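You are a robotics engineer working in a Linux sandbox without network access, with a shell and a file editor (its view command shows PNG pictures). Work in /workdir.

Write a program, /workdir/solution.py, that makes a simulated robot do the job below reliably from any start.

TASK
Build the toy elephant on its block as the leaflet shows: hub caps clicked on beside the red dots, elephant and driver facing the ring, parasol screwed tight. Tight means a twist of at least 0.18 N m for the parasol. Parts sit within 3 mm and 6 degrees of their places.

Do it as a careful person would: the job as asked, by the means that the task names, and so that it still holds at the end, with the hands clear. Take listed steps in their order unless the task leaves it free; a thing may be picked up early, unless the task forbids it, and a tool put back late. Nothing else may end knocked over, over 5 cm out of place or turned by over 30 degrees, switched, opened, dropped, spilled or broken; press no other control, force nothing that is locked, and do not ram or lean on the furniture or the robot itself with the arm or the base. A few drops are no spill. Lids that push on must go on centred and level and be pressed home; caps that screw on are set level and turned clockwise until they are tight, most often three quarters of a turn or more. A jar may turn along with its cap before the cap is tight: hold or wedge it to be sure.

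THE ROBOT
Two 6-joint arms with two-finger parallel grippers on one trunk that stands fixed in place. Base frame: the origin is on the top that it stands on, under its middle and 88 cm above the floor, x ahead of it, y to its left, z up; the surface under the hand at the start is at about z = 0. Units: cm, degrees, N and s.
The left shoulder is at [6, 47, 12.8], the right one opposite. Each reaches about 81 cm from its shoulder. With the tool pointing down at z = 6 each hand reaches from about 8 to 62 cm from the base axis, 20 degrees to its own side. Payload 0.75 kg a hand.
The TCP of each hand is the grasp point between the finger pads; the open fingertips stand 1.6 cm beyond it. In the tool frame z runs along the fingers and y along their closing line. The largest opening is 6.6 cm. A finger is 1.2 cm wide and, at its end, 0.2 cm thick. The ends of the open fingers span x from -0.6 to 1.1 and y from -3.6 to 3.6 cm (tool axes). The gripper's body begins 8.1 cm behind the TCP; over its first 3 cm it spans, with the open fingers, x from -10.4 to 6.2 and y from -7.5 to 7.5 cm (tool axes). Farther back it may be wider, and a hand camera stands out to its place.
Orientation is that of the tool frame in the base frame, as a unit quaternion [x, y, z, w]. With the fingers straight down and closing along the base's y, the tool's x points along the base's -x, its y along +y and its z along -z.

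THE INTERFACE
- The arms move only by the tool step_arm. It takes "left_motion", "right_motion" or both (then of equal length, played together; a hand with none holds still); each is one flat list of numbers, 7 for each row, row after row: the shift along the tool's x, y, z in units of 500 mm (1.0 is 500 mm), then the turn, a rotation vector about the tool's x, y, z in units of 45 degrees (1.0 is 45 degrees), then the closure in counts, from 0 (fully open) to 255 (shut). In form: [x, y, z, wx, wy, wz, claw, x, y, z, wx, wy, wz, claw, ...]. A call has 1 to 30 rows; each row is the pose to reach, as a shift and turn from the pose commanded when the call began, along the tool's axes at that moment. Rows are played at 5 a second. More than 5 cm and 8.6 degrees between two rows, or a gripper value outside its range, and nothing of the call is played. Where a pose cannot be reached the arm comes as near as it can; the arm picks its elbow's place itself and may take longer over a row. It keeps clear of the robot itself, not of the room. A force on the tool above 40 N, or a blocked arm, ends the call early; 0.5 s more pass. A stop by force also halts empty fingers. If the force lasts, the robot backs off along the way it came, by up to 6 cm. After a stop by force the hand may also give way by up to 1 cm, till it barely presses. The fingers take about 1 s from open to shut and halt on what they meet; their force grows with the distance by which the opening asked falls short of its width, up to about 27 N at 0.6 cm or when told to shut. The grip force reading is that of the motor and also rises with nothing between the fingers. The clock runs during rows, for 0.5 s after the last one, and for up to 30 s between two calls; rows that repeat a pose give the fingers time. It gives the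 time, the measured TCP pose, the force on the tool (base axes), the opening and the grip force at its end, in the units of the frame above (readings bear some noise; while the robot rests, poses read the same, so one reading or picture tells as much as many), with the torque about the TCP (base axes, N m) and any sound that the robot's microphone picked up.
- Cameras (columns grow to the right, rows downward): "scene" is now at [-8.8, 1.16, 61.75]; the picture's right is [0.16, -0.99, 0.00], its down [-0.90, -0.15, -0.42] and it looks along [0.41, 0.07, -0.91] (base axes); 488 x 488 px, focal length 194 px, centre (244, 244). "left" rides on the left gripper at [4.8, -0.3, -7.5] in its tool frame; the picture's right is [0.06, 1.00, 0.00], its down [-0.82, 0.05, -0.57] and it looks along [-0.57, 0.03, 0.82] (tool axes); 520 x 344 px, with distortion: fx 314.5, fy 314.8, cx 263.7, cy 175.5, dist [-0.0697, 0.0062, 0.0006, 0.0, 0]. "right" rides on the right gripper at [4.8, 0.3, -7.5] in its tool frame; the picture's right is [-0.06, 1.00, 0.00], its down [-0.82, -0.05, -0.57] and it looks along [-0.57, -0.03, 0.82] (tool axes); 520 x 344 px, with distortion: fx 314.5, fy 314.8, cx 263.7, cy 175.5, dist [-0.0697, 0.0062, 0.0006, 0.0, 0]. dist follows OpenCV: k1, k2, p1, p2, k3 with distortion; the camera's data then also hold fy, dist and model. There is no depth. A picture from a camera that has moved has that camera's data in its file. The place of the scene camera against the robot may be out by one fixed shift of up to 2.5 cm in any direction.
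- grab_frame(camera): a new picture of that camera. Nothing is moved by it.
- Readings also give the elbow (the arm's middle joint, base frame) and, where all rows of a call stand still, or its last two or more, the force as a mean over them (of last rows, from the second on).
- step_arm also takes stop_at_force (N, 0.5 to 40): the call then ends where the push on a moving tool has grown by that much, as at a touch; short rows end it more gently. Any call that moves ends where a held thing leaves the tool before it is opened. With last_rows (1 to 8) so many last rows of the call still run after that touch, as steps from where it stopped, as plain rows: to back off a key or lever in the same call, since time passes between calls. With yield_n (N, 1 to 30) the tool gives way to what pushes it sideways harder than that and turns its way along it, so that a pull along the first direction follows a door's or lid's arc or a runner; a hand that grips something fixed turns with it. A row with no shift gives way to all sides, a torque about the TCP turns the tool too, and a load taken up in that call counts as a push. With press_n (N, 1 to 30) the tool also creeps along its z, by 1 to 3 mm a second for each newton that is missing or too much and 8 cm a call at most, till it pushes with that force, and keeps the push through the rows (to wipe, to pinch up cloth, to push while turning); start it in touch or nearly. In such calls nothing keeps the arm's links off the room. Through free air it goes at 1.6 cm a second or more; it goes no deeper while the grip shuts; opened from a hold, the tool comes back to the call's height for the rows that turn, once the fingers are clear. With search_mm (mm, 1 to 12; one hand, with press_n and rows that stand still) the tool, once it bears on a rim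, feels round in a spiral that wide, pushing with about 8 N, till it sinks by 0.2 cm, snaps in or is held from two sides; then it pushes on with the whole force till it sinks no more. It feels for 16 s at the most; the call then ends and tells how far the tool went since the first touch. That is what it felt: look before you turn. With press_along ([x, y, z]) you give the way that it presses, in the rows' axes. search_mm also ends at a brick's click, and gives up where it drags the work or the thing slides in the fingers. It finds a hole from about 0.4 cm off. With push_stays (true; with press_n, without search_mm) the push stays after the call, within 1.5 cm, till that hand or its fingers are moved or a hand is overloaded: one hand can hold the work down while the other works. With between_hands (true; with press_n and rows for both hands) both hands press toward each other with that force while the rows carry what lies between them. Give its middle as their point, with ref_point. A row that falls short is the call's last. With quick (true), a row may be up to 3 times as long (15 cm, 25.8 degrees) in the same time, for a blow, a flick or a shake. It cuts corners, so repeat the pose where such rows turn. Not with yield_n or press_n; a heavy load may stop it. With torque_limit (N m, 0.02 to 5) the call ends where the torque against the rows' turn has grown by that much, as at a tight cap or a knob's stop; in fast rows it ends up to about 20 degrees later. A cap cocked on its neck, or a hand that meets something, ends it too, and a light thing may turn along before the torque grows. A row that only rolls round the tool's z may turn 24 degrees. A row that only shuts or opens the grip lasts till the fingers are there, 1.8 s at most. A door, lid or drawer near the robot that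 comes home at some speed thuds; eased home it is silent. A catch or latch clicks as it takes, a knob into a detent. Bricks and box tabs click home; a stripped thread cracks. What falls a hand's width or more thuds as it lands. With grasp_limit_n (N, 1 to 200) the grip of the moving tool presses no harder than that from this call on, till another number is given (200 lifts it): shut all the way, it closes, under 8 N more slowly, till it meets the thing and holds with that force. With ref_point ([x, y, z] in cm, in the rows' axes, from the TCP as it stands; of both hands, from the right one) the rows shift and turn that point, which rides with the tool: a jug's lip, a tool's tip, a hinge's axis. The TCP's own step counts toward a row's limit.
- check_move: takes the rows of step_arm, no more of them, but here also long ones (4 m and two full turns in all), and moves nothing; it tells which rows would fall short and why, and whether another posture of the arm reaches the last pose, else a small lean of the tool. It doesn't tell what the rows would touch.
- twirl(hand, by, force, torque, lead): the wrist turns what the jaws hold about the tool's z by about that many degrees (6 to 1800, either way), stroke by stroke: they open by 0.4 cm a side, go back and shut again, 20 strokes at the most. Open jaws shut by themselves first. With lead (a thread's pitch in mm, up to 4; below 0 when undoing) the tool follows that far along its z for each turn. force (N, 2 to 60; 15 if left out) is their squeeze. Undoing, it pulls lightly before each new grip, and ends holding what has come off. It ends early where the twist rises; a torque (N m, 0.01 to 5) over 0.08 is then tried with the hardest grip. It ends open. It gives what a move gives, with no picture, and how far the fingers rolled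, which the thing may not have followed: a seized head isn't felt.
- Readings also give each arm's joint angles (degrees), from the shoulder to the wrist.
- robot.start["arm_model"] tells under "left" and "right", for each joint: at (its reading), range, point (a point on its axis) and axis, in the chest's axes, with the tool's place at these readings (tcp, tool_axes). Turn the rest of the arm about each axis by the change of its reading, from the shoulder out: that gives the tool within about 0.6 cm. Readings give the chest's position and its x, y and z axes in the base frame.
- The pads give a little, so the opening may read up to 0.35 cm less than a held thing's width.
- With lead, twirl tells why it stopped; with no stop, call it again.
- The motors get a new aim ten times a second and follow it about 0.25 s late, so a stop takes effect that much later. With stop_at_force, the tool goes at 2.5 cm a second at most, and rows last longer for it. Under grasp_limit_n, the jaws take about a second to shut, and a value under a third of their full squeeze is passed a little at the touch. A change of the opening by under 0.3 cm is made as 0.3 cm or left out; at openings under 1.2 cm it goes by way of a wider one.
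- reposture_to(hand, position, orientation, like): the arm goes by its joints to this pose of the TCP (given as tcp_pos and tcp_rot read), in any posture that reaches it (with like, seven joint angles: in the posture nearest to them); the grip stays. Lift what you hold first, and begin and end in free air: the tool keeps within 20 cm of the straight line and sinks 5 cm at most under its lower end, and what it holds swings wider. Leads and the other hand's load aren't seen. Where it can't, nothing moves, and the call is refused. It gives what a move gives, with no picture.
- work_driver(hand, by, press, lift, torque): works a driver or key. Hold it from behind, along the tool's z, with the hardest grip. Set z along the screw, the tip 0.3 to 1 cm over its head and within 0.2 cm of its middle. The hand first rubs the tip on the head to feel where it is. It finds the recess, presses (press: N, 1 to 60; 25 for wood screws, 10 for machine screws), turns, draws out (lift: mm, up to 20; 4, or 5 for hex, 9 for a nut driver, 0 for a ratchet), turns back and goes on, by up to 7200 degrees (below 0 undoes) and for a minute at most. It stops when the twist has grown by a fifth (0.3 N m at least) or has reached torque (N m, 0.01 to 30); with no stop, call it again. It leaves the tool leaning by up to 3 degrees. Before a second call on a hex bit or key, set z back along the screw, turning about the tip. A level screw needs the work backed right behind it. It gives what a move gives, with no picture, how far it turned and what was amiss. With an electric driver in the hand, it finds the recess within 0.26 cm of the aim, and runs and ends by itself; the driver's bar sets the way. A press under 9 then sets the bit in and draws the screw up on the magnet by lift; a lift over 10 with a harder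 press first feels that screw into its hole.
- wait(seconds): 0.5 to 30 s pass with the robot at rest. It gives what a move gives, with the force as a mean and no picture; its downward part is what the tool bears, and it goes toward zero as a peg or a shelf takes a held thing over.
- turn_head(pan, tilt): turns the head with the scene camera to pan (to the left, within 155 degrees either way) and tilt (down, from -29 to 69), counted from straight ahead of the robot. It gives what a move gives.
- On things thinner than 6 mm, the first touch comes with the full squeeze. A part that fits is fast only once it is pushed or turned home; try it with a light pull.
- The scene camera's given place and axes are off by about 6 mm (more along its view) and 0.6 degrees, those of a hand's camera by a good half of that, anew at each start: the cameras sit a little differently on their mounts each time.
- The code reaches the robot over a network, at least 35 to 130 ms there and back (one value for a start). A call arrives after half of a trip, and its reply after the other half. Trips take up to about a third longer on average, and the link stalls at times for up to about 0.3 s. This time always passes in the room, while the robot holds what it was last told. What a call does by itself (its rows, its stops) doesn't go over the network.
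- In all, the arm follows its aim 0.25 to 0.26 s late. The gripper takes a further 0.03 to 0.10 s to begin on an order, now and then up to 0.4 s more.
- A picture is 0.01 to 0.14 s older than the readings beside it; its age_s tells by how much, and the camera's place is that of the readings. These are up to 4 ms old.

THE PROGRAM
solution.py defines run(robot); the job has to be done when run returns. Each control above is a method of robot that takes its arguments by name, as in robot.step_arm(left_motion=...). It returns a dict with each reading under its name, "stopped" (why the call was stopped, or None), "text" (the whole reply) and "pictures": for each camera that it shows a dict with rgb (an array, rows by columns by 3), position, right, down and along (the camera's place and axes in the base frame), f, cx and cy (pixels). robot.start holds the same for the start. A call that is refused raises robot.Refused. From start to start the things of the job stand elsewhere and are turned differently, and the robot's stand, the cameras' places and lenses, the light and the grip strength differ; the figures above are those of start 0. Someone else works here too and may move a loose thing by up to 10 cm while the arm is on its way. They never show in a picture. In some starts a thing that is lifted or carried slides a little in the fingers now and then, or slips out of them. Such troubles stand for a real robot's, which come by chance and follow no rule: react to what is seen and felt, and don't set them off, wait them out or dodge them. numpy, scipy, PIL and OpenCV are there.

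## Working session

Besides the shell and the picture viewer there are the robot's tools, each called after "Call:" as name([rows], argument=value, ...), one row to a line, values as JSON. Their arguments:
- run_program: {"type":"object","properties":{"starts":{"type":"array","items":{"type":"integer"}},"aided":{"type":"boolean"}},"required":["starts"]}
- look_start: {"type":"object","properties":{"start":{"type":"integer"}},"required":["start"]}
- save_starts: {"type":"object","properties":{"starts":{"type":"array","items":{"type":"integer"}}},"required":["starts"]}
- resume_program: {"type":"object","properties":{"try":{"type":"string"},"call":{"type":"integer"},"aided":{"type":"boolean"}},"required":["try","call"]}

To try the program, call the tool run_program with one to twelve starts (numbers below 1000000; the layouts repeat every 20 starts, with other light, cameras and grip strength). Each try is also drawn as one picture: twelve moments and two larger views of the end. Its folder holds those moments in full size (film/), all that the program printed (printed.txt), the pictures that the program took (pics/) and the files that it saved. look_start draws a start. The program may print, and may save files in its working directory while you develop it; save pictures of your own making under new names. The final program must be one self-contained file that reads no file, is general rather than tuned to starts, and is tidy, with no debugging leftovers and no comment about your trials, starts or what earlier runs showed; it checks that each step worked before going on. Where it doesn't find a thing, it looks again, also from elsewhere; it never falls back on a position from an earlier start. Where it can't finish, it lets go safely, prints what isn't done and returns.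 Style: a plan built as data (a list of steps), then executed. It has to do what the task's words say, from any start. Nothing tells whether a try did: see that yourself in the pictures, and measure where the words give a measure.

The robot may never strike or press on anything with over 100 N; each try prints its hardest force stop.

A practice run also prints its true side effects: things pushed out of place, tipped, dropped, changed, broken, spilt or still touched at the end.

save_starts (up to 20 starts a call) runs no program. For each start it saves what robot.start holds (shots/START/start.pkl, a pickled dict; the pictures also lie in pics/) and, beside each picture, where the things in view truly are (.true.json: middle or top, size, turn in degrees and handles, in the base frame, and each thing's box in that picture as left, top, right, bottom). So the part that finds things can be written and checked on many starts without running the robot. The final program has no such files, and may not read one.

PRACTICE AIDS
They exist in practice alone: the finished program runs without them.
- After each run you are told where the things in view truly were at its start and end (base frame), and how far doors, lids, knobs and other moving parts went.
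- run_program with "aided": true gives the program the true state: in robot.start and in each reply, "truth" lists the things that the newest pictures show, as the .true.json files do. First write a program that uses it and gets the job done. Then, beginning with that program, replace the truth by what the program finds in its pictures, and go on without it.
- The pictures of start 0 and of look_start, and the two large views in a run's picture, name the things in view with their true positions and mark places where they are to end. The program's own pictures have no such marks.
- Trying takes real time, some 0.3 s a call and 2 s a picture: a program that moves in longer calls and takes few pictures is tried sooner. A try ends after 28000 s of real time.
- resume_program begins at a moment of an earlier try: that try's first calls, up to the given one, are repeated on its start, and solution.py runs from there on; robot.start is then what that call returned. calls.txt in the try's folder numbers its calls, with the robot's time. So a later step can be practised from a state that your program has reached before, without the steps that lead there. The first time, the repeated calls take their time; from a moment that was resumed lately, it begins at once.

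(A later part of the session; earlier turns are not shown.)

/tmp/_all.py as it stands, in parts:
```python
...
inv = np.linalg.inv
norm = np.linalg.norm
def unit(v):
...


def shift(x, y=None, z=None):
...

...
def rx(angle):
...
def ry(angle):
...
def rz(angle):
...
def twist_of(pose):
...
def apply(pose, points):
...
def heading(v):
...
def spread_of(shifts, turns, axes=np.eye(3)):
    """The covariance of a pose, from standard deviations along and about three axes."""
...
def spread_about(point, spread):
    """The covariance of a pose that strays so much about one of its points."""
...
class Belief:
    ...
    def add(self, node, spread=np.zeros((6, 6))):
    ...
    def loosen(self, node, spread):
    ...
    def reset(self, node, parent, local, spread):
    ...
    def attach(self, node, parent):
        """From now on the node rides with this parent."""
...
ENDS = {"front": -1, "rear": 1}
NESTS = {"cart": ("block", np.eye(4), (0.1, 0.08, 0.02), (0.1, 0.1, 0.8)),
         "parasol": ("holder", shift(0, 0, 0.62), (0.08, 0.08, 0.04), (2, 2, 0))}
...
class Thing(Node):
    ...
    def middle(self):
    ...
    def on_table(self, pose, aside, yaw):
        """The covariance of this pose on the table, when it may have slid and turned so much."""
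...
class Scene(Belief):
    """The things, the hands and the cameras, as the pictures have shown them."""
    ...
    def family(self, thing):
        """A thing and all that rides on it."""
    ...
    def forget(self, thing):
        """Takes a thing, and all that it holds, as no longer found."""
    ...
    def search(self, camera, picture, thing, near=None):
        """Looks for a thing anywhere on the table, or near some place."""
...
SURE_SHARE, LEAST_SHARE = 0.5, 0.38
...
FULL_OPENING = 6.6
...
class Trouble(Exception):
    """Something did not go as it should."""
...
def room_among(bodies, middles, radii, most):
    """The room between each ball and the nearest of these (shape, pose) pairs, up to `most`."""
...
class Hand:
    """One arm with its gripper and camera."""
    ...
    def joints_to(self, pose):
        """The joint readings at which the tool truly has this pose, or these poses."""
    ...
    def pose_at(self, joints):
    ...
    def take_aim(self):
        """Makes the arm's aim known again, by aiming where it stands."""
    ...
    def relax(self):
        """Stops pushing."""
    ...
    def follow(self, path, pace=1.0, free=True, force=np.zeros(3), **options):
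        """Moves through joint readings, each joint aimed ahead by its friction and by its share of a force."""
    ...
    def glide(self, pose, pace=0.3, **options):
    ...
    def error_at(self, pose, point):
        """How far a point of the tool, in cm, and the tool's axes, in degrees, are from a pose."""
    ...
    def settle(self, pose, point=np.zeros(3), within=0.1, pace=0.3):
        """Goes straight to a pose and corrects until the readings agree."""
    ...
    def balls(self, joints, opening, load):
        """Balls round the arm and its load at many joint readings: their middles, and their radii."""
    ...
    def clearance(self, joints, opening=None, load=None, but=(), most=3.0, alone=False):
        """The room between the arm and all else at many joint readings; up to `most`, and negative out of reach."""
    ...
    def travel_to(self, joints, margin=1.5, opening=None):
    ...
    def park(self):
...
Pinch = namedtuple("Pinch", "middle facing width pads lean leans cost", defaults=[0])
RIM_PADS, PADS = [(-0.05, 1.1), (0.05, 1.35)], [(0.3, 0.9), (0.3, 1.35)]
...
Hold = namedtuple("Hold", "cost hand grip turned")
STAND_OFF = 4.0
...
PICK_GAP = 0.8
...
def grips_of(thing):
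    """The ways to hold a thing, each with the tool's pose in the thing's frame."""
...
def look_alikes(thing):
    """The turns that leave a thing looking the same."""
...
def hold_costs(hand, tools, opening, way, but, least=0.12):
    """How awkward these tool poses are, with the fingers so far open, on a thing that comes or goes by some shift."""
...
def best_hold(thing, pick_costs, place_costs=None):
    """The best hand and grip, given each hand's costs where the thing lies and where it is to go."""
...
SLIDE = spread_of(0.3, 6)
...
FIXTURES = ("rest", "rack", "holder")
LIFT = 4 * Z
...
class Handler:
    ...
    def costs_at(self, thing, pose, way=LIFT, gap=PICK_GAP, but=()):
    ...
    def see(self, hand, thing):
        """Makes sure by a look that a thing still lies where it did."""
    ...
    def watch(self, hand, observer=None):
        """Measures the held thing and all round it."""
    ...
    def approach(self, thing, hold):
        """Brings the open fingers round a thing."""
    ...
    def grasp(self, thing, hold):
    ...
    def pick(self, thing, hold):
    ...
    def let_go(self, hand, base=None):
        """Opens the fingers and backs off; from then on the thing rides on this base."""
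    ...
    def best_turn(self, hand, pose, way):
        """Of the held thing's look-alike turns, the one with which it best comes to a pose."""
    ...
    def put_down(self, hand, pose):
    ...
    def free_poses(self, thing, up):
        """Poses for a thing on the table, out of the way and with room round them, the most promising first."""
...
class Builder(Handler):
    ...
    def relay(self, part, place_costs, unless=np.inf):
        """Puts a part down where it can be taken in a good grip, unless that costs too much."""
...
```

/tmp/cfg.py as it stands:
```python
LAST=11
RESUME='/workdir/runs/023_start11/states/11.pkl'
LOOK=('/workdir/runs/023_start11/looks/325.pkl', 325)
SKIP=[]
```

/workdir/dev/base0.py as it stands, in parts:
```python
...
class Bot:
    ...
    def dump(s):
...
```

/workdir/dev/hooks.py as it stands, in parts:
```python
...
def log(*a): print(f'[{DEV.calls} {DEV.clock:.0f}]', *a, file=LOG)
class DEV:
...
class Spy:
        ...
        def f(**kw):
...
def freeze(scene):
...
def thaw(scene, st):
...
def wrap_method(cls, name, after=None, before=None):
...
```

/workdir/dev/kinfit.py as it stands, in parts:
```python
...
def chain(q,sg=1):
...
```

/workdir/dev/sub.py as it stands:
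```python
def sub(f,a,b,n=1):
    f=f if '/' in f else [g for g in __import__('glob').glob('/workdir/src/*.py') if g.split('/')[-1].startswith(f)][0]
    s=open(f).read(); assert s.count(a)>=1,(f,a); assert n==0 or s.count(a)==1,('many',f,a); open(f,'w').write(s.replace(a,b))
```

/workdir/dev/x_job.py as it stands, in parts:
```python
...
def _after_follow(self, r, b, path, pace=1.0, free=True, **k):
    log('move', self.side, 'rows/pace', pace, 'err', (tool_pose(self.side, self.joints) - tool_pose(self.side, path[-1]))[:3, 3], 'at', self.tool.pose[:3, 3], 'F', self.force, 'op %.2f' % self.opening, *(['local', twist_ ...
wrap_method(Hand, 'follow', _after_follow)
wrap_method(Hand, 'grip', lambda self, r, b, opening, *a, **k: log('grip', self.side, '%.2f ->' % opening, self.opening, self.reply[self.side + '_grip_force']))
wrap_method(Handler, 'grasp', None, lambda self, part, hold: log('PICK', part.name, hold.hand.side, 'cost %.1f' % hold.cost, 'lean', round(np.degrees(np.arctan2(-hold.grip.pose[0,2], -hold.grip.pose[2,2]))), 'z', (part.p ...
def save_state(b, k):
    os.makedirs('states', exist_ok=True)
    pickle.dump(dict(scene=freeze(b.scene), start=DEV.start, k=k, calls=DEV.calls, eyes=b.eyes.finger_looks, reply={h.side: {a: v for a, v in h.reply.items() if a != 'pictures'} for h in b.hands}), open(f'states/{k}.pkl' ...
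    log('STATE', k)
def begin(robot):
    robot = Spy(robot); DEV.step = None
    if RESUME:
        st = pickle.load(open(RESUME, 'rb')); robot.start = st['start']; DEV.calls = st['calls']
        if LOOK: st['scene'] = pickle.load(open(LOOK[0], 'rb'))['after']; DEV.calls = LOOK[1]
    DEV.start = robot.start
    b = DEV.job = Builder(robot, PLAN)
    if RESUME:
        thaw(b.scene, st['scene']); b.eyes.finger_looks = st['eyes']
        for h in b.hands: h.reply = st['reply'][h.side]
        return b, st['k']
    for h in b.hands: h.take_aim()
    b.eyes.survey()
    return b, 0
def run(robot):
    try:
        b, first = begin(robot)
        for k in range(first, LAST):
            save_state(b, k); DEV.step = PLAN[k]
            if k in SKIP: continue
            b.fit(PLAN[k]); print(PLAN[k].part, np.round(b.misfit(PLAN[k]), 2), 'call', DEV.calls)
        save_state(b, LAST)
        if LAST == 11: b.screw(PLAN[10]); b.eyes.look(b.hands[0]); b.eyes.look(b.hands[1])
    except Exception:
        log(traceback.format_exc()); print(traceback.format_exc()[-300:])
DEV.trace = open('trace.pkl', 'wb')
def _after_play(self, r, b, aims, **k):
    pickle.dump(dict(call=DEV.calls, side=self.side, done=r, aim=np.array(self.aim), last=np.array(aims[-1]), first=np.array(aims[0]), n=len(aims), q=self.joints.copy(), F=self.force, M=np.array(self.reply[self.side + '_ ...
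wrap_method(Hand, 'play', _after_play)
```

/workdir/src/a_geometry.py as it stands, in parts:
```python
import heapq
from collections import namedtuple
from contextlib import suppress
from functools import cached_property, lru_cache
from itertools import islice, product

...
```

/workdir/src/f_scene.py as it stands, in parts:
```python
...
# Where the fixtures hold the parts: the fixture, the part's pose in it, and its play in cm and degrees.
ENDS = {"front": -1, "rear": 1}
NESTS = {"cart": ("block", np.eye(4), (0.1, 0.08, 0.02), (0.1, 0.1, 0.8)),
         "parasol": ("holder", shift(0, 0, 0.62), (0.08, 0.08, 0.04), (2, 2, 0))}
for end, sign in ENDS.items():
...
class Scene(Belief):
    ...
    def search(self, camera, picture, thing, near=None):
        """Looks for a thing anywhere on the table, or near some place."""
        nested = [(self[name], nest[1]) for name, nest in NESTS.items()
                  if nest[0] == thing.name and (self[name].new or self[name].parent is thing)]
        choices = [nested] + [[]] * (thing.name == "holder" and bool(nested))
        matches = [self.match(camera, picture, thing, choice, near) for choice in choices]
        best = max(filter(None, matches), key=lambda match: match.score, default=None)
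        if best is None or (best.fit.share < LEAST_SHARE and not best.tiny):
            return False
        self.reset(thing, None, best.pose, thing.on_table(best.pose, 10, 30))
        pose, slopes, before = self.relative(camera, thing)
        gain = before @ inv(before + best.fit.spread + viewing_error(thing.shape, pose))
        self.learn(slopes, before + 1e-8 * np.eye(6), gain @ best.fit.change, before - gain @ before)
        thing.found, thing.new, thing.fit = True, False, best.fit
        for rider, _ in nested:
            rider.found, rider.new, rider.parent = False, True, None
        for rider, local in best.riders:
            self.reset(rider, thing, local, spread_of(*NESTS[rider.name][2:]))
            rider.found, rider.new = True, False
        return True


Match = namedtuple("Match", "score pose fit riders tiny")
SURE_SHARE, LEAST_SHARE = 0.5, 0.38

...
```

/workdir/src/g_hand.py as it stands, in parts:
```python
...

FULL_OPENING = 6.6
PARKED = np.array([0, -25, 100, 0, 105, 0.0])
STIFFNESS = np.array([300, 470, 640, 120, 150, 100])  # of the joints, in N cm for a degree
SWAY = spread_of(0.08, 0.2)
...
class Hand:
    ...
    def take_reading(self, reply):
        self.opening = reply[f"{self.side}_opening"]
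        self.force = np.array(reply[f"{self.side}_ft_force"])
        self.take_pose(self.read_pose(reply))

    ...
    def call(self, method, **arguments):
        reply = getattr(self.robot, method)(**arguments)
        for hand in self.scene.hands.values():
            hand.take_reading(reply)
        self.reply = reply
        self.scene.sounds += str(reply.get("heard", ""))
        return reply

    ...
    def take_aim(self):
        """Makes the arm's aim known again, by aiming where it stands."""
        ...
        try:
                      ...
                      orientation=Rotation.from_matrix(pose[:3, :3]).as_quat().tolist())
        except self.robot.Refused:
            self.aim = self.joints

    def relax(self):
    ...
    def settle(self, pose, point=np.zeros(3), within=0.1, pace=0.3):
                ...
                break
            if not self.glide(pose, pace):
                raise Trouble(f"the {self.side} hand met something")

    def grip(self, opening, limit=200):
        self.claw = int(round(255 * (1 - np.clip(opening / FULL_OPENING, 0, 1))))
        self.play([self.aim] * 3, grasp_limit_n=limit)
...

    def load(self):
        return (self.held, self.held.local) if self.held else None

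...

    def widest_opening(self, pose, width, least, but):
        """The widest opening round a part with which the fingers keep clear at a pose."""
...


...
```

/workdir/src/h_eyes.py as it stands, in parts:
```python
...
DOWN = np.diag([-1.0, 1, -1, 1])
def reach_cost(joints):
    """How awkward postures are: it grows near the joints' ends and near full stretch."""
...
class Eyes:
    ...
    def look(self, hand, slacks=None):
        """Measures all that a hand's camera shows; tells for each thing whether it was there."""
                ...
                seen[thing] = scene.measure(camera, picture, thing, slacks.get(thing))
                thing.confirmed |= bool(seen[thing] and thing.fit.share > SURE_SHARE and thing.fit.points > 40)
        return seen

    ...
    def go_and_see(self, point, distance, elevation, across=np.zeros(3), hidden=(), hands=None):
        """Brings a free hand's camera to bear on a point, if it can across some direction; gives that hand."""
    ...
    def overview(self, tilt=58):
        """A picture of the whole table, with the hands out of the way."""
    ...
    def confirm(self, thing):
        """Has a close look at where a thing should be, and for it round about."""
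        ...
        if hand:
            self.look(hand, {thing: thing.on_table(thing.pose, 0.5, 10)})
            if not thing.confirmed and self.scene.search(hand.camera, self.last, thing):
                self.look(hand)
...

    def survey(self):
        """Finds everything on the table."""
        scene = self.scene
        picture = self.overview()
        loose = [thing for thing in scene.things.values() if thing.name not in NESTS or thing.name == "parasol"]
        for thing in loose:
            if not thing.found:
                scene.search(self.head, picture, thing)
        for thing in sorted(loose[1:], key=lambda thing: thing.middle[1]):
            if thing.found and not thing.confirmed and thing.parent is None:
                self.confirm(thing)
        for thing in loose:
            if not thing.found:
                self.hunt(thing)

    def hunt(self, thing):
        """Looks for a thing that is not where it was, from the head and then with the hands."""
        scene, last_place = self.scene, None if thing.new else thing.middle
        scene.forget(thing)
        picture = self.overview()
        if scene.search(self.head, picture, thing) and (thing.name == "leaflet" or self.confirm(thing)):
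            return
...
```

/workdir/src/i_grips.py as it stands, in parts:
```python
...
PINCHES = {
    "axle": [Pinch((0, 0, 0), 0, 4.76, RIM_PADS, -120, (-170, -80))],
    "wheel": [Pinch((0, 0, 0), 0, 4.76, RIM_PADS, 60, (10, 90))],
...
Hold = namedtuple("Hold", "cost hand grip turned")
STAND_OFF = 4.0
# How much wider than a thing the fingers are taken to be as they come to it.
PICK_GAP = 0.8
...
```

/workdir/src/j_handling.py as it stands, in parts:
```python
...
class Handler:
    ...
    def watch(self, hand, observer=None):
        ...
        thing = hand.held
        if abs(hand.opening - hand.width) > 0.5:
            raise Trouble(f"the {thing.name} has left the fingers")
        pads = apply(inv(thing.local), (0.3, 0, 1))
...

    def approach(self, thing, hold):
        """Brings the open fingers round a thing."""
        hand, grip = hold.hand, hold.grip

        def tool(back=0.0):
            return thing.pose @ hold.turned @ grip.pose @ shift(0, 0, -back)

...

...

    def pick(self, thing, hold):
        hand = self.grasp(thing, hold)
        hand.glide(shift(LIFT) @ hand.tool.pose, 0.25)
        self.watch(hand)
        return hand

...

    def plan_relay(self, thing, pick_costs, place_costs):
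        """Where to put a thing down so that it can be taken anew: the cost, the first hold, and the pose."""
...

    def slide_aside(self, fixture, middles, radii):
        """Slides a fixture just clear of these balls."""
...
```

```bash
cd /workdir && cat > /tmp/e.py <<'E'
exec(open('/workdir/dev/sub.py').read())
# ---- hand
sub('g_', "STIFFNESS = np.array([300, 470, 640, 120, 150, 100])", "STIFFNESS = np.array([300, 470, 640, 120, 150, 25])")
sub('g_', """        self.force = np.array(reply[f"{self.side}_ft_force"])
""", """        self.force, self.torque = np.array(reply[f"{self.side}_ft_force"]), np.array(reply[f"{self.side}_torque"])
""")
sub('g_', """        reply = getattr(self.robot, method)(**arguments)
        for hand""", """        try:
            reply = getattr(self.robot, method)(**arguments)
        except self.robot.Refused as refusal:
            raise Trouble(f"the robot refused a move: {refusal}") from None
        for hand""")
sub('g_', """        except self.robot.Refused:
            self.aim = self.joints
""", """        except Trouble:
            self.aim = self.joints
""")
sub('g_', """            if not self.glide(pose, pace):
                raise Trouble(f"the {self.side} hand met something")
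""", """            if not self.glide(pose, pace):
                raise Trouble(f"the {self.side} hand met something")
        if self.error_at(pose, point)[0] > 0.8:
            raise Trouble(f"the {self.side} hand does not get to its goal")
""")
sub('g_', """    def load(self):
""", """    def holds(self):
        return self.held is not None and abs(self.opening - self.width) < 0.5

    def load(self):
""")
# ---- eyes
sub('h_', """                thing.confirmed |= bool(seen[thing] and thing.fit.share > SURE_SHARE and thing.fit.points > 40)
""", """                if thing.fit.points > 40 and not LEAST_SHARE - 0.06 < thing.fit.share < SURE_SHARE:
                    thing.confirmed = seen[thing]
""")
sub('h_', """            self.look(hand, {thing: thing.on_table(thing.pose, 0.5, 10)})
""", """            seen = self.look(hand, {thing: thing.on_table(thing.pose, 0.5, 10)})
            thing.confirmed |= bool(thing.parent and seen.get(thing))
""")
s=open('/workdir/src/h_eyes.py').read()
a,b=s.index('    def survey(self):'),s.index('    def hunt(self')
s=s[:a]+'''    def survey(self):
        """Finds everything on the table, or makes sure that it is still where it was."""
        scene = self.scene
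        picture = self.overview()
        built = scene.family(scene["block"]) if scene["block"].confirmed else []
        loose = [thing for thing in scene.things.values() if thing not in built]
        for thing in loose:
            if thing.found and thing.parent is None and thing.name != "leaflet":
                fit = scene.fit(self.head, picture, thing, thing.shape, scene.bodies(self.head, [thing]), 0)[0]
                thing.confirmed &= fit.points < 20 or fit.share > HEAD_SHARE
        for thing in loose:
            if not thing.found and (thing.name not in NESTS or thing.name == "parasol"):
                scene.search(self.head, picture, thing)
        for thing in sorted(loose[1:], key=lambda thing: (thing.parent is not None, thing.middle[1])):
            if thing.found and not thing.confirmed:
                self.confirm(thing)
        for thing in loose:
            if not thing.found:
                self.hunt(thing)

'''+s[b:]
open('/workdir/src/h_eyes.py','w').write(s)
sub('f_', "            rider.found, rider.new = True, False\n", "            rider.found, rider.new, rider.confirmed = True, False, True\n")
sub('f_', "SURE_SHARE, LEAST_SHARE = 0.5, 0.38", "SURE_SHARE, LEAST_SHARE, HEAD_SHARE = 0.5, 0.38, 0.3")
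# ---- handling
sub('j_', "        if abs(hand.opening - hand.width) > 0.5:\n", "        if not hand.holds():\n")
sub('j_', """    def pick(self, thing, hold):
        hand = self.grasp(thing, hold)
        hand.glide(shift(LIFT) @ hand.tool.pose, 0.25)
""", """    def pick(self, thing, hold, way=LIFT):
        hand = self.grasp(thing, hold)
        hand.glide(shift(way) @ hand.tool.pose, 0.25)
""")
sub('j_', """    def plan_relay(self""", """    def set_aside(self, hand):
        \"\"\"Puts the held thing down at the first free place to which the hand can bring it.\"\"\"
        thing = hand.held
        for up in [*thing.kind.ups, thing.pose[2, :3]]:
            for pose in chain(*islice(self.free_poses(thing, up), 8)):
                tools = pose @ look_alikes(thing) @ inv(thing.local)
                if hold_costs(hand, tools, hand.opening + PICK_GAP, LIFT, []).min() < 12:
                    return self.put_down(hand, pose)
        raise Trouble(f"there is no place to put the {thing.name} down")

    def plan_relay(self""")
sub('a_', "from itertools import islice, product", "from itertools import chain, islice, product")
sub('a_', "from collections import namedtuple", "from collections import Counter, namedtuple")
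sub('i_', '"axle": [Pinch((0, 0, 0), 0, 4.76, RIM_PADS, -120, (-170, -80))],', '"axle": [Pinch((0, 0, 0), 0, 4.76, RIM_PADS, -120, (-170, -80)), Pinch((0, 0, 0), 0, 4.76, RIM_PADS, 40, (30, 50))],')
E
python3 /tmp/e.py && cat > src/k_builder.py <<'E'
# ---------------------------------------------------------------- fitting the parts

# A part goes to `seat` on `base`, the last `travel` cm along `way` (both in the base's frame); `tip` enters first.
# The fingers need `gap` more room than the part there. With `backed`, the other hand holds the base against the
# push. Once let go, the part may stand `proud` by so much; `finish` tells how it is made fast.
Step = namedtuple("Step", "part base seat way travel tip gap backed proud finish", defaults=[0.0, False, 0.25, None])
CART_PLAY = spread_of((0.06, 0.06, 0.01), (0.1, 0.1, 0.7))
HOVER, NEARLY = 0.9, 0.3
FINGERTIPS = np.array(list(product((-0.15, 0.85), (-0.15, 0.15), [1.6])))
TIGHT = 0.21  # N m over what it takes to turn the parasol while it runs freely


class Fitter(Handler):
    """Puts parts in their places."""

    def __init__(self, robot, plan):
        super().__init__(robot)
        self.steps = {step.part: step for step in plan}

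    def is_on(self, step):
        part = self.scene[step.part]
        return part.found and part.parent is self.scene[step.base]

    def base_pose(self, step):
        """Where a step's base is, or will be once it is fitted itself."""
        below = self.steps.get(step.base)
        return self.scene[step.base].pose if below is None or self.is_on(below) else self.seat_pose(below)

    def seat_pose(self, step, left=0.0):
        return self.base_pose(step) @ shift(-step.way * left) @ step.seat

    def way_in(self, step):
        return self.base_pose(step)[:3, :3] @ step.way

    def way_out(self, step):
        return -(step.travel + HOVER) * self.way_in(step)

    def misfit(self, step):
        """How far a part has yet to go, how far its tip is off that line, and by how much it is turned."""
        part, base = self.scene[step.part], self.scene[step.base]
        pose = inv(step.seat) @ inv(base.pose) @ part.pose
        pose = max((pose @ turned for turned in look_alikes(part)), key=np.trace)
        off, way = step.tip - apply(pose, step.tip), step.way @ step.seat[:3, :3]
        return off @ way, norm(off - way * (off @ way)), norm(twist_of(pose)[3:5 + bool(part.kind.spins)])

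    def place_costs(self, step, but=()):
        return self.costs_at(self.scene[step.part], self.seat_pose(step, NEARLY), self.way_out(step), step.gap, but)

    def clear_way(self, step):
        """Moves aside whatever lies where a part and the hand that brings it have to pass."""
        scene, part = self.scene, self.scene[step.part]
        loose = [thing for thing in scene.things.values() if thing.found and thing.parent is None
                 and thing.name not in ("leaflet", "block") and thing is not part]
        hold = best_hold(part, self.place_costs(step, [member for thing in loose for member in scene.family(thing)]))
        other = best_hold(part, self.place_costs(step))
        hold = other if other.cost < hold.cost + 2 else hold
        if hold.cost == np.inf:
            raise Trouble(f"no hand can bring the {part.name} to its place")
        seat = self.seat_pose(step) @ hold.turned
        tools = np.array([shift(self.way_out(step) * share) @ seat @ hold.grip.pose for share in np.linspace(0, 1, 16)])
        middles, radii = hold.hand.balls(hold.hand.joints_to(tools), hold.grip.width + PICK_GAP, (part, inv(hold.grip.pose)))
        for thing in loose:
            bodies = [(member.shape, member.pose) for member in scene.family(thing) if member is not part]
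            if room_among(bodies, middles, radii, 1).min() < 0.25:
                if thing.name in FIXTURES:
                    self.slide_aside(thing, middles, radii)
                else:
                    self.relay(thing, self.place_costs(self.steps[thing.name]))

    def fetch(self, step):
        """Takes a part in a grip with which it can be fitted; gives the hand."""
        part, place_costs = self.scene[step.part], self.place_costs(step)
        if self.is_on(step):
            way = self.way_out(step)
            return self.pick(part, best_hold(part, self.costs_at(part, part.pose, way, step.gap), place_costs), way)
        hold = best_hold(part, self.costs_at(part, part.pose), place_costs)
        if hold.cost > best_hold(part, place_costs).cost + 6:
            self.relay(part, place_costs, unless=hold.cost - 5)
            hold = best_hold(part, self.costs_at(part, part.pose), place_costs)
        return self.pick(part, hold)

    def brace(self, hand, step):
        """Sets a hand's shut fingertips behind a fitted axle's hub; gives a function that pushes there."""
        axle, way = self.scene[step.part], self.way_in(step)
        grid = np.array(list(product(range(-40, 41, 20), range(30, 71, 10), range(-90, 91, 45))))
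        turns = [rz(heading(way) + aside) @ ry(-lean) @ DOWN @ rz(spin) for aside, lean, spin in grid]

        def tool(turned, left):
            reach = FINGERTIPS @ (way @ turned[:3, :3])
            touch = FINGERTIPS[reach > reach.max() - 0.05].mean(0)
            return shift(apply(self.seat_pose(step, left), (0, 0, -0.5))) @ turned @ shift(-touch)

        joints = hand.joints_to(np.array([[tool(turned, left) for turned in turns] for left in (0, 4)]))
        room = np.min([hand.clearance(joints[0], 0, but=list(self.scene.things.values()), most=4) - 2,
                       hand.clearance(joints[1], FULL_OPENING, but=[axle], most=1.5),
                       2.5 * hand.clearance(joints[0], 0, but=[axle], alone=True)], 0)
        costs = reach_cost(joints).max(0) + abs(grid - (0, 50, 0)) @ (0.03, 0.04, 0.02)
        costs += np.where(room > 0.3, 4 * np.maximum(1.5 - room, 0), np.inf)
        if costs.min() == np.inf:
            raise Trouble(f"the {hand.side} hand cannot get behind the {axle.name}")
        turned = turns[costs.argmin()]
        self.scene.loosen(axle, spread_of((0.02, 0.02, 0.5), 0.2))
        hand.travel_to(hand.joints_to(tool(turned, max(self.misfit(step)[0], 0) + 4)), opening=FULL_OPENING)
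        self.see(hand, axle)
        hand.settle(tool(turned, self.misfit(step)[0] + 1.2), within=0.2)
        self.see(hand, axle)
        hand.grip(0)

        def back(force):
            hand.glide(tool(turned, -0.1), 0.12, free=False, force=way * force)
            self.scene.loosen(self.scene["cart"], CART_PLAY * 4)

        back(0)
        back(4)
        if hand.error_at(tool(turned, 0), FINGERTIPS[0])[0] > 0.7:
            raise Trouble(f"the {axle.name} does not go home")
        spin = rz(heading((inv(step.seat) @ axle.local)[:, 0]))
        self.scene.reset(axle, axle.parent, step.seat @ spin, spread_about((0, 0, 3.7), spread_of(0.04, (0.6, 0.6, 0))))
        return back

    def unbrace(self, hand, step):
        hand.relax()
        hand.glide(shift(-2.5 * self.way_in(step)) @ hand.tool.pose, 0.25)
        hand.grip(FULL_OPENING)
        self.scene.loosen(self.scene["cart"], CART_PLAY)
        self.eyes.look(hand)

    def mate(self, hand, step):
        """Brings the held part to its place and pushes it on."""
        part, base = hand.held, self.scene[step.base]
        turned = self.best_turn(hand, self.seat_pose(step, NEARLY), self.way_out(step))

        def tool(left):
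            return self.seat_pose(step, left) @ turned @ inv(part.local)

        def line_up(left, within, pace):
            hand.settle(tool(left), apply(part.local @ inv(turned), step.tip), within, pace)
            self.watch(hand, observer)

        def push(left, force=0.0):
            hand.glide(tool(left), 0.12, free=False, force=self.way_in(step) * force)
            self.scene.loosen(self.scene["cart"], CART_PLAY)
            self.watch(hand, observer)
            return self.misfit(step)[0] < step.travel - 0.25

        back = observer = None
        hand.travel_to(hand.joints_to(shift(0, 0, 1.5) @ tool(step.travel + HOVER)), 1.2)
        self.watch(hand)
        if step.backed:
            back = self.brace(hand.other, self.steps[step.base])
            self.watch(hand)
        line_up(step.travel + 0.8, 0.2, 0.3)
        for attempt in range(5):
            if attempt == 1 and step.travel < 1.6 and not step.backed:
                entry = apply(self.seat_pose(step, step.travel), step.tip)
                observer = self.eyes.go_and_see(entry, 19, 35, unit(entry - hand.camera.pose[:3, 3]), [part, base])
            line_up(step.travel + 0.3, 0.08, 0.15)
            if self.misfit(step)[1] > 0.15:
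                line_up(step.travel + 0.3, 0.08, 0.15)
            if all(push(max(step.travel - depth, -0.15)) for depth in np.arange(0.6, step.travel + 4.3, 4.2)):
                break
        else:
            raise Trouble(f"the {part.name} does not go in")
        if step.finish == "click":
            for force in (6, 10, 14, 17, 20, 24):
                if "snap" not in self.scene.sounds:
                    back(force + 4)
                    push(self.misfit(step)[0] - 0.1, force)
            if "snap" not in self.scene.sounds:
                raise Trouble(f"the {part.name} does not click on")

    def plan_strokes(self, part):
        """The hold, and the arc from there in degrees, with which a hand best turns a part clockwise."""
        grips, turns, options = grips_of(part), look_alikes(part), []
        for hand, costs in self.costs_at(part, part.pose, Z, 1.2).items():
            for count in range(2, 11, 2):
                worst = np.max([np.roll(costs, k, 1) for k in range(count + 1)], 0)
                totals = worst + 2 * np.array([[grip.cost] for grip in grips]) + 24 / count
                grip, first = np.unravel_index(totals.argmin(), totals.shape)
                options.append((Hold(totals.min(), hand, grips[grip], turns[first]), 10 * count))
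        return min(options, key=lambda option: option[0].cost)

    def screw(self, step):
        """Turns a part that stands on its thread, stroke by stroke, until it is tight."""
        part = self.scene[step.part]
        hold, arc = self.plan_strokes(part)
        hand, spin, twists = hold.hand, rz(heading(part.local[:, 0])) @ hold.turned, []

        def stroke(*span):
            seat = self.seat_pose(step, self.misfit(step)[0]) @ spin
            return hand.joints_to(np.array([seat @ rz(-angle) @ hold.grip.pose for angle in range(*span)]))

        def turn_on(angle):
            """Turns by 20 degrees, and tells how much harder that went than the free run."""
            if not hand.follow(stroke(angle + 2, angle + 21, 2), 0.6, free=False, force=-3 * Z):
                raise Trouble(f"the {hand.side} hand was stopped as it turned the {part.name}")
            axis = hand.tool.pose[:3, 2]
            twists.append(hand.torque @ axis / axis[2])
            return twists[-1] - (np.median(twists) if len(twists) > 8 else min(*twists, 0.2))

        self.approach(part, hold)
        for _ in range(2200 // arc):
            hand.settle(hand.pose_at(stroke(1)[0]), within=0.12)
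            hand.grip(0)
            if abs(hand.opening - hold.grip.width) > 0.45:
                raise Trouble(f"the fingers missed the {part.name}")
            tight = any(turn_on(angle) > TIGHT and self.misfit(step)[0] < 0.22 for angle in range(0, arc, 20))
            hand.relax()
            hand.grip(FULL_OPENING)
            self.scene.loosen(self.scene["cart"], CART_PLAY)
            self.scene.loosen(part, spread_of((0.02, 0.02, 0.06), (0.3, 0.3, 0)))
            if tight:
                return hand.glide(hand.tool.pose @ shift(0, 0, -STAND_OFF), 0.25)
            hand.follow(stroke(arc, -1, -2))
            self.see(hand, part)
        raise Trouble(f"the {part.name} does not get tight")


E
cat > src/l_builder.py <<'E'
# ---------------------------------------------------------------- carrying out a plan

TRIES = 5


class Builder(Fitter):
    """Works through the steps in their order, checks each, and makes good what goes wrong."""

    def __init__(self, robot, plan):
        super().__init__(robot, plan)
        self.done = set()

    def sits(self, step, proud=0.25):
        left, aside, turned = self.misfit(step)
        return self.is_on(step) and left < proud and aside < 0.3 and turned < 6

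    def inspect(self, step):
        """Looks at a fitted part from its side; one that is gone counts as lost."""
        part = self.scene[step.part]
        hand = self.eyes.go_and_see(part.middle, 17 + part.shape.radius, 45, self.way_in(step), self.scene.family(part))
        self.scene.loosen(part, spread_of((0.03, 0.03, 0.1), (0.5, 0.5, 2)))
        part.confirmed = not hand or self.eyes.look(hand, {part: SLIDE}).get(part) is not False
        if not part.confirmed:
            self.done -= {member.name for member in self.scene.family(part)}
            self.scene.forget(part)

    def take_stock(self):
        """Looks again at all that is in doubt; gives the next step, if there is one."""
        self.eyes.survey()
        for step in self.steps.values():
            if self.is_on(step) and not self.scene[step.part].confirmed:
                self.inspect(step)
                if not self.is_on(step):
                    self.eyes.survey()
        return next((step for step in self.steps.values() if step.part not in self.done), None)

    def carry_out(self, step):
        part, self.scene.sounds = self.scene[step.part], ""
        if step.finish == "click" or not self.sits(step, step.proud):
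            self.clear_way(step)
            hand = self.fetch(step)
            self.mate(hand, step)
            self.let_go(hand, self.scene[step.base])
            if step.backed:
                self.unbrace(hand.other, self.steps[step.base])
            self.scene.loosen(part, spread_of(0.08, 1))
            if not self.eyes.look(hand, {part: SLIDE}).get(part) or not self.sits(step, step.proud):
                self.inspect(step)
            if not self.sits(step, step.proud) and "snap" not in self.scene.sounds:
                raise Trouble(f"the {part.name} does not sit in its place")
        if step.finish == "screw":
            self.screw(step)
        self.done.add(step.part)

    def note_loss(self, hand):
        """Takes a thing that has left the fingers to be back where it came from, on its base, or lost."""
        scene, thing = self.scene, hand.held
        step, nest = self.steps.get(thing.name), NESTS.get(thing.name)
        hand.held, thing.confirmed = None, False
        scene.attach(thing, None)
        if step and self.is_over(thing, self.seat_pose(step, step.travel / 2), step.travel / 2 + 0.7):
            scene.attach(thing, scene[step.base])
            scene.loosen(thing, SLIDE)
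        elif nest and self.is_over(thing, scene[nest[0]].pose @ nest[1], 2.5):
            scene.reset(thing, scene[nest[0]], nest[1], 4 * spread_of(*nest[2:]))
        elif step:
            scene.forget(thing)

    @staticmethod
    def is_over(thing, pose, within):
        return norm((thing.pose - pose)[:2, 3]) < within

    def recover(self, step):
        """Gets the hands free and empty after a setback."""
        if step:
            part = self.scene[step.part]
            part.confirmed = False
            if part.parent in map(self.scene.__getitem__, FIXTURES):
                part.parent.confirmed = False
        for hand in self.hands:
            hand.take_aim()
            if hand.held and hand.held.name in FIXTURES:
                self.let_go(hand)
            if hand.holds():
                step = self.steps[hand.held.name]
                left, aside, _ = self.misfit(step)
                if left < step.travel + HOVER and aside < 1.5:
                    with suppress(Trouble):
                        hand.glide(shift(self.way_out(step) + left * self.way_in(step)) @ hand.tool.pose, 0.2)
            if hand.held and not hand.holds():
                self.note_loss(hand)
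        for hand in sorted(self.hands, key=Hand.holds):
            if hand.held:
                self.set_aside(hand)
            else:
                hand.retreat()

    def attempt(self, action, *arguments):
        """Runs an action; tells whether it went through."""
        try:
            action(*arguments)
        except Trouble as trouble:
            print(f"Setback: {trouble}.")
            return False
        return True

    def advance(self):
        """Does the next step, or looks the finished work over."""
        self.step = self.take_stock()
        if self.step:
            return self.carry_out(self.step)
        for step in self.steps.values():
            if self.is_on(step):
                self.inspect(step)
        self.finished = len(self.done) == len(self.steps)

    def build(self):
        """Tells what is not done in the end."""
        self.step, self.finished, setbacks = None, False, Counter()
        for hand in self.hands:
            hand.take_aim()
        while not self.finished and max(setbacks.values(), default=0) < TRIES:
            if not self.attempt(self.advance):
                setbacks[self.step and self.step.part] += 1
                any(self.attempt(self.recover, self.step) for _ in range(3))
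        for hand in self.hands:
            self.attempt(hand.park)
        return [name for name, step in self.steps.items() if name not in self.done or not self.sits(step, 0.3)]


E
git -C /workdir status >/dev/null 2>&1; mv src/l_plan.py src/m_plan.py; cat > src/m_plan.py <<'E'
# ---------------------------------------------------------------- the plan

PLAN = [
    *(Step(f"{end} axle", "cart", shift(4.42 * sign, 3.7, -1.35) @ rx(90), -Y, 8.35, (0, 0, 8.87), gap=-0.4, proud=0.8)
      for end, sign in ENDS.items()),
    *(Step(f"{end} wheel", f"{end} axle", shift(0, 0, 7.42), -Z, 1.95, (0, 0, -0.5), backed=True, proud=0.4)
      for end in ENDS),
    *(Step(f"{end} cap", f"{end} axle", shift(0, 0, 7.97), -Z, 0.9, (0, 0, 0), backed=True, finish="click")
      for end in ENDS),
    Step("elephant", "cart", shift(0.19, 0, 0), -Z, 0.5, (0, 0, -0.5)),
    Step("saddle", "elephant", shift(0, 0, 7.83), -Z, 1.52, (0, 0, 0)),
    Step("seat", "elephant", shift(0, 0, 8.1), -Z, 1.25, (0, 0, 0)),
    Step("driver", "elephant", shift(-4.83, 0, 8.4), -Z, 0.68, (0, 0, 0)),
    Step("parasol", "elephant", shift(0, 0, 8.45), -Z, 0.91, (0, 0, 0), proud=0.58, finish="screw"),
]


def run(robot):
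    undone = Builder(robot, PLAN).build()
    print(f"Not done: {', '.join(undone)}." if undone else "The toy elephant is built.")
E
cat > /tmp/e.py <<'E'
exec(open('/workdir/dev/sub.py').read())
sub('j_', """    def slide_aside(self""", """    def relay(self, thing, place_costs, unless=np.inf):
        \"\"\"Puts a thing down where it can be taken in a good grip, unless that costs too much.\"\"\"
        cost, hold, pose = self.plan_relay(thing, self.costs_at(thing, thing.pose), place_costs)
        if cost == unless == np.inf:
            raise Trouble(f"no hand finds a way to move the {thing.name}")
        if cost < unless:
            self.put_down(self.pick(thing, hold), pose)

    def slide_aside(self""")
sub('j_', """        hand, grip = hold.hand, hold.grip
""", """        hand, grip = hold.hand, hold.grip
        if hold.cost == np.inf:
            raise Trouble(f"no hand finds a grip on the {thing.name}")
""")
sub('g_', """    def widest_opening(self""", """    def retreat(self):
        \"\"\"Opens the empty fingers and backs them out from wherever they are.\"\"\"
        if self.opening > 0.3:
            self.grip(self.widest_opening(self.tool.pose, self.opening, 0.4, []))
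        if self.clearance(self.joints)[0] < 1.5:
            with suppress(Trouble):
                self.glide(self.tool.pose @ shift(0, 0, -STAND_OFF), 0.25)
        self.park()

    def widest_opening(self""")
sub('i_', "STAND_OFF = 4.0\n", "")
sub('g_', "FULL_OPENING = 6.6\n", "FULL_OPENING, STAND_OFF = 6.6, 4.0\n")
s=open('/workdir/dev/x_job.py').read()
a,b=s.index('def save_state'),s.index('DEV.trace = open')
s=s[:a]+'''def save_state(b, k):
    os.makedirs('states', exist_ok=True)
    pickle.dump(dict(scene=freeze(b.scene), start=DEV.start, k=k, calls=DEV.calls, eyes=b.eyes.finger_looks, done=set(b.done), reply={h.side: {a: v for a, v in h.reply.items() if a != 'pictures'} for h in b.hands}), open(f'states/{k}.pkl', 'wb'))
    log('STATE', k)
def begin(robot):
    robot = Spy(robot); DEV.step = None
    if RESUME:
        st = pickle.load(open(RESUME, 'rb')); robot.start = st['start']; DEV.calls = st['calls']
        if LOOK: st['scene'] = pickle.load(open(LOOK[0], 'rb'))['after']; DEV.calls = LOOK[1]
    DEV.start = robot.start
    b = DEV.job = Builder(robot, [s for k, s in enumerate(PLAN) if k not in SKIP and k < LAST])
    if RESUME:
        thaw(b.scene, st['scene']); b.eyes.finger_looks = st['eyes']; b.done = {n for n in st.get('done', {s.part for s in PLAN[:st['k']]}) if n in b.steps}
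        for h in b.hands: h.reply = st['reply'][h.side]
    return b, 0
DEV.saved = 0
def _before_advance(self):
    save_state(self, DEV.saved); DEV.saved += 1
wrap_method(Builder, 'advance', None, _before_advance)
def _before_step(self, step): DEV.step = step; log('STEP', step.part)
wrap_method(Builder, 'carry_out', lambda self, r, b, step: log('DONE', step.part, np.array(self.misfit(step))), _before_step)
wrap_method(Builder, 'inspect', lambda self, r, b, step: log('INSPECT', step.part, self.scene[step.part].confirmed, np.array(self.misfit(step))))
wrap_method(Eyes, 'confirm', lambda self, r, b, thing: log('CONFIRM', thing.name, r))
wrap_method(Eyes, 'hunt', None, lambda self, thing: log('HUNT', thing.name))
wrap_method(Handler, 'put_down', None, lambda self, hand, pose: log('PUT', hand.held.name, pose[:3, 3], pose[2, :3]))
wrap_method(Handler, 'slide_aside', None, lambda self, f, *a: log('SLIDE', f.name))
wrap_method(Builder, 'recover', None, lambda self, step: (log('RECOVER'), save_state(self, f'r{DEV.calls}')))
_fit = Scene.fit
def _fit_logged(self, camera, picture, node, *a):
    r = _fit(self, camera, picture, node, *a)
    if camera.name == 'scene': log('headfit', node.name, '%.2f/%d' % (r[0].share, r[0].points))
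    return r
Scene.fit = _fit_logged
def run(robot):
    try:
        b, first = begin(robot)
        undone = b.build(); log('END', undone, 'cpu %.0f' % time.process_time())
        print('undone', undone, 'calls', DEV.calls)
    except Exception:
        log(traceback.format_exc()); print(traceback.format_exc()[-300:])
'''+s[b:]
s=s.replace("'op %.2f' % self.opening,", "'op %.2f' % self.opening, *(['TWIST %.2f' % (self.torque @ self.tool.pose[:3, 2] / self.tool.pose[2, 2]), 'Mz', self.torque[2]] if pace == 0.6 else []),")
s=s.replace("wrap_method(Handler, 'grasp', None,","wrap_method(Handler, 'approach', None,")
open('/workdir/dev/x_job.py','w').write(s)
E
python3 /tmp/e.py; cat dev/build.py; python3 dev/mk.py 11 && python3 -c "import solution" ; rm -f log.txt trace.pkl
```

```text
"""build.py [extra files...]: solution.py = src/*.py + extra (dev hooks / experiments)"""
import glob,sys
text=''.join(open(f).read() for f in sorted(glob.glob('/workdir/src/*.py')))
text=text.rstrip('\n')+'\n'
for f in sys.argv[1:]: text+='\n\n'+open(f).read()
open('/workdir/solution.py','w').write(text); compile(text,'solution.py','exec'); print(len(text.splitlines()),'lines')
2291 lines
```

```bash
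cd /workdir && cat > /tmp/e.py <<'E'
exec(open('/workdir/dev/sub.py').read())
sub('h_', """                    thing.confirmed = seen[thing]
""", """                    thing.confirmed = seen[thing] or (thing.confirmed and thing.name in STEADY)
""")
sub('h_', """        built = scene.family(scene["block"]) if scene["block"].confirmed else []
        loose = [thing for thing in scene.things.values() if thing not in built]
""", """        loose = [thing for thing in scene.things.values() if thing not in scene.family(scene["cart"])[1:]]
""")
sub('h_', """thing.parent is None and thing.name != "leaflet":""", """thing.parent is None and thing.name not in STEADY:""")
sub('f_', """ENDS = {"front": -1, "rear": 1}
""", """ENDS = {"front": -1, "rear": 1}
STEADY = ("leaflet", "block", "cart")
""")
sub('k_', """thing.name not in ("leaflet", "block")""", "thing.name not in STEADY")
sub('l_', """        if step and self.is_over(thing, self.seat_pose(step, step.travel / 2), step.travel / 2 + 0.7):
            scene.attach(thing, scene[step.base])
            scene.loosen(thing, SLIDE)
        elif nest and self.is_over(thing, scene[nest[0]].pose @ nest[1], 2.5):
            scene.reset(thing, scene[nest[0]], nest[1], 4 * spread_of(*nest[2:]))
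        elif step:
            scene.forget(thing)

    @staticmethod
    def is_over(thing, pose, within):
        return norm((thing.pose - pose)[:2, 3]) < within
""", """        left, aside, _ = self.misfit(step)
        left *= self.way_in(step)[2] > -0.9
        if aside < 0.6 and left < step.travel:
            scene.reset(thing, scene[step.base], shift(-step.way * left) @ step.seat, spread_of(0.15, 2))
        elif nest and norm((thing.pose - scene[nest[0]].pose @ nest[1])[:2, 3]) < 2.5:
            scene.reset(thing, scene[nest[0]], nest[1], 4 * spread_of(*nest[2:]))
        else:
            scene.forget(thing)
""")
sub('l_', "self.steps.get(thing.name), NESTS", "self.steps[thing.name], NESTS")
sub('l_', """            self.mate(hand, step)
""", """            self.mate(hand, step)
            if step.finish == "click":
                self.done.add(step.part)
""")
sub('l_', """ and "snap" not in self.scene.sounds:""", """ and step.part not in self.done:""")
E
python3 /tmp/e.py; python3 dev/mk.py 11
```

```text
2290 lines
```

Call:
run_program(starts=[23,31,25,26])

```text
start 23: the program ran to its end; ended at 1222 s after 632 calls; force stops 0; side effects: none; picture: runs/027_start23/film.png
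truly, at the start (base frame, cm): wheeled axle middle [23.4, 18.5, 3.0], turned 90.0 degrees; spoked wheel middle [12.5, -11.9, 3.0], turned 20.0 degrees; wheeled axle middle [30.2, 18.5, 3.0], turned 90.0 degrees; spoked wheel middle [18.9, -9.6, 3.0], turned 20.0 degrees; brass elephant middle [40.2, 15.6, 5.0], turned 2.0 degrees; red saddle middle [30.5, 34.1, 1.7], turned 0.0 degrees; round seat middle [3.5, 15.1, 1.0], turned -113.0 degrees; elephant driver middle [35.7, -12.4, 2.0], turned 102.0 degrees; parasol middle [24.8, -30.8, 2.4], turned 17.0 degrees; toy cart middle [31.7, 3.0, 4.7], turned -90.0 degrees; axle rest middle [26.8, 18.7, 1.6], turned -90.0 degrees; parasol block middle [41.6, -22.0, 1.0], turned -90.0 degrees; wheel rack middle [16.8, -13.6, 1.2], turned -70.0 degrees; toy elephant leaflet middle [55.5, 8.9, 13.3], turned -90.0 degrees
truly, at the end (base frame, cm): wheeled axle middle [28.2, 2.8, 4.3], turned -4.0 degrees; wheeled axle middle [37.0, 2.4, 4.3], turned 176.0 degrees; spoked wheel middle [28.0, -0.5, 4.2], turned -7.0 degrees; brass elephant middle [30.5, 3.2, 10.0], turned -95.0 degrees; red saddle middle [32.9, 2.9, 12.0], turned -95.0 degrees; round seat middle [32.9, 2.9, 14.7], turned -69.0 degrees; elephant driver middle [27.7, 3.4, 16.1], turned -96.0 degrees; red hub cap middle [36.7, -2.2, 4.3], turned 176.0 degrees; parasol middle [33.0, 3.0, 17.9], turned 180.0 degrees; axle rest middle [26.8, 21.4, 1.6], turned -90.0 degrees; parasol block middle [41.6, -22.0, 1.0], turned -90.0 degrees
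undone [] calls 632

start 31: the program ran to its end; ended at 264 s after 131 calls; force stops 0; side effects: none; picture: runs/027_start31/film.png
truly, at the start (base frame, cm): wheeled axle middle [13.3, 13.0, 3.0], turned 114.0 degrees; spoked wheel middle [9.7, -15.3, 3.0], turned 27.0 degrees; wheeled axle middle [19.5, 15.8, 3.0], turned 114.0 degrees; spoked wheel middle [15.8, -12.2, 3.0], turned 27.0 degrees; brass elephant middle [29.5, 13.9, 5.0], turned -2.0 degrees; red saddle middle [15.5, 33.6, 1.7], turned -12.0 degrees; round seat middle [41.7, 22.1, 1.0], turned -170.0 degrees; elephant driver middle [32.8, -16.3, 2.0], turned 78.0 degrees; red hub cap middle [12.6, -20.8, 3.0], turned 27.0 degrees; red hub cap middle [18.7, -17.7, 3.0], turned 27.0 degrees; parasol middle [21.7, -37.9, 2.4], turned -23.0 degrees; toy elephant leaflet middle [47.8, -6.2, 13.3], turned -88.0 degrees; toy cart middle [21.8, -2.0, 4.7], turned -90.0 degrees; parasol block middle [31.6, -27.0, 1.0], turned -90.0 degrees; axle rest middle [16.3, 14.6, 1.6], turned -66.0 degrees; wheel rack middle [14.2, -16.4, 1.2], turned -63.0 degrees
truly, at the end (base frame, cm): wheeled axle middle [18.3, -2.1, 4.3], turned -8.0 degrees; spoked wheel middle [9.7, -15.3, 3.0], turned 27.0 degrees; wheeled axle middle [27.1, -2.5, 4.3], turned -179.0 degrees; spoked wheel middle [15.8, -12.2, 3.0], turned 27.0 degrees; brass elephant middle [29.4, 27.4, 5.0], turned -90.0 degrees; red saddle middle [15.5, 33.6, 1.7], turned -12.0 degrees; round seat middle [41.7, 22.1, 1.0], turned -170.0 degrees; elephant driver middle [32.8, -16.3, 2.0], turned 78.0 degrees; red hub cap middle [12.6, -20.8, 3.0], turned 27.0 degrees; red hub cap middle [18.7, -17.7, 3.0], turned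 27.0 degrees; parasol middle [21.7, -37.9, 2.4], turned -23.0 degrees; parasol block middle [31.6, -27.0, 1.0], turned -90.0 degrees; wheel rack middle [14.2, -16.4, 1.2], turned -63.0 degrees
Setback: no hand can bring the front wheel to its place.
Setback: no hand can bring the front wheel to its place.
Setback: no hand can bring the front wheel to its place.
Setback: no hand can bring the front wheel to its place.
Setback: no hand can bring the front wheel to its place.
undone ['front axle', 'front wheel', 'rear wheel', 'front cap', 'rear cap', 'elephant', 'saddle', 'seat', 'driver', 'parasol'] calls 131

start 25: the program ran to its end; ended at 1051 s after 533 calls; force stops 0; side effects: none; picture: runs/027_start25/film.png
truly, at the start (base frame, cm): wheeled axle middle [15.0, 4.1, 3.0], turned 102.0 degrees; spoked wheel middle [15.8, -14.6, 3.0], turned 25.0 degrees; wheeled axle middle [21.6, 5.5, 3.0], turned 102.0 degrees; spoked wheel middle [22.0, -11.6, 3.0], turned 25.0 degrees; brass elephant middle [46.1, 24.2, 5.0], turned -176.0 degrees; red saddle middle [30.7, 7.5, 1.7], turned 123.0 degrees; round seat middle [35.1, 35.0, 1.0], turned 150.0 degrees; elephant driver middle [36.2, -20.3, 2.0], turned -110.0 degrees; red hub cap middle [24.7, -17.2, 3.0], turned 26.0 degrees; parasol middle [44.3, -37.5, 2.4], turned -167.0 degrees; toy cart middle [36.8, -2.0, 4.7], turned -90.0 degrees; wheel rack middle [20.3, -15.8, 1.2], turned -65.0 degrees; axle rest middle [18.3, 5.0, 1.6], turned -78.0 degrees; parasol block middle [46.6, -27.0, 1.0], turned -90.0 degrees; toy elephant leaflet middle [64.1, -1.0, 13.3], turned -89.0 degrees
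truly, at the end (base frame, cm): wheeled axle middle [33.3, -2.5, 4.3], turned 2.0 degrees; spoked wheel middle [42.2, -5.6, 4.2], turned -178.0 degrees; wheeled axle middle [42.1, -2.3, 4.3], turned -10.0 degrees; spoked wheel middle [33.4, -5.9, 4.2], turned 2.0 degrees; brass elephant middle [46.1, 24.2, 5.0], turned -176.0 degrees; red saddle middle [5.7, 17.8, 1.7], turned 90.0 degrees; round seat middle [35.1, 35.0, 1.0], turned 150.0 degrees; elephant driver middle [36.2, -20.3, 2.0], turned -110.0 degrees; red hub cap middle [18.4, -20.2, 3.0], turned 26.0 degrees; parasol middle [44.3, -37.5, 2.4], turned -167.0 degrees; parasol block middle [46.6, -27.0, 1.0], turned -90.0 degrees; wheel rack middle [20.2, -15.8, 1.2], turned -65.0 degrees
Setback: the front cap does not go in.
Setback: the front cap does not go in.
Setback: the front cap does not go in.
Setback: there is no place to put the front cap down.
Setback: there is no place to put the front cap down.
Setback: there is no place to put the front cap down.
Setback: the front cap is nowhere to be seen.
Setback: the front cap is nowhere to be seen.
undone ['front cap', 'rear cap', 'elephant', 'saddle', 'seat', 'driver', 'parasol'] calls 533

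start 26: the program ran to its end; ended at 569 s after 297 calls; force stops 0; side effects: none; picture: runs/027_start26/film.png
truly, at the start (base frame, cm): wheeled axle middle [13.5, 14.4, 3.0], turned 93.0 degrees; spoked wheel middle [9.9, -15.0, 3.0], turned 4.0 degrees; wheeled axle middle [20.3, 14.8, 3.0], turned 93.0 degrees; spoked wheel middle [16.7, -14.5, 3.0], turned 4.0 degrees; brass elephant middle [33.3, 21.8, 5.0], turned -176.0 degrees; red saddle middle [28.8, 37.8, 1.7], turned -75.0 degrees; round seat middle [5.7, 20.6, 1.0], turned 146.0 degrees; elephant driver middle [30.5, -14.9, 2.0], turned -49.0 degrees; red hub cap middle [10.4, -21.2, 3.0], turned 4.0 degrees; red hub cap middle [17.2, -20.7, 3.0], turned 4.0 degrees; parasol middle [34.2, -38.8, 2.4], turned 81.0 degrees; toy cart middle [21.8, -2.0, 4.7], turned -90.0 degrees; toy elephant leaflet middle [50.0, 2.4, 13.3], turned -90.0 degrees; axle rest middle [16.9, 14.8, 1.6], turned -87.0 degrees; wheel rack middle [13.7, -17.7, 1.2], turned -86.0 degrees; parasol block middle [31.6, -27.0, 1.0], turned -90.0 degrees
truly, at the end (base frame, cm): wheeled axle middle [18.3, -2.6, 4.3], turned -178.0 degrees; spoked wheel middle [27.2, -5.6, 4.2], turned -176.0 degrees; wheeled axle middle [27.1, -2.2, 4.3], turned -177.0 degrees; spoked wheel middle [18.4, -5.9, 4.2], turned 1.0 degrees; brass elephant middle [30.8, 27.4, 5.0], turned -173.0 degrees; red saddle middle [28.8, 37.8, 1.7], turned -75.0 degrees; round seat middle [5.7, 20.6, 1.0], turned 146.0 degrees; elephant driver middle [30.5, -14.9, 2.0], turned -49.0 degrees; red hub cap middle [10.4, -21.3, 3.0], turned 5.0 degrees; parasol middle [34.2, -38.8, 2.4], turned 81.0 degrees; parasol block middle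 [31.6, -27.0, 1.0], turned -90.0 degrees; axle rest middle [16.8, 16.9, 1.6], turned -86.0 degrees; wheel rack middle [13.6, -17.8, 1.2], turned -86.0 degrees
Setback: the rear axle does not sit in its place.
Setback: no hand finds a way to move the rear cap.
Setback: no hand finds a way to move the rear cap.
Setback: no hand finds a way to move the rear cap.
Setback: no hand finds a way to move the rear cap.
Setback: no hand finds a way to move the rear cap.
undone ['rear cap', 'elephant', 'saddle', 'seat', 'driver', 'parasol'] calls 297
```

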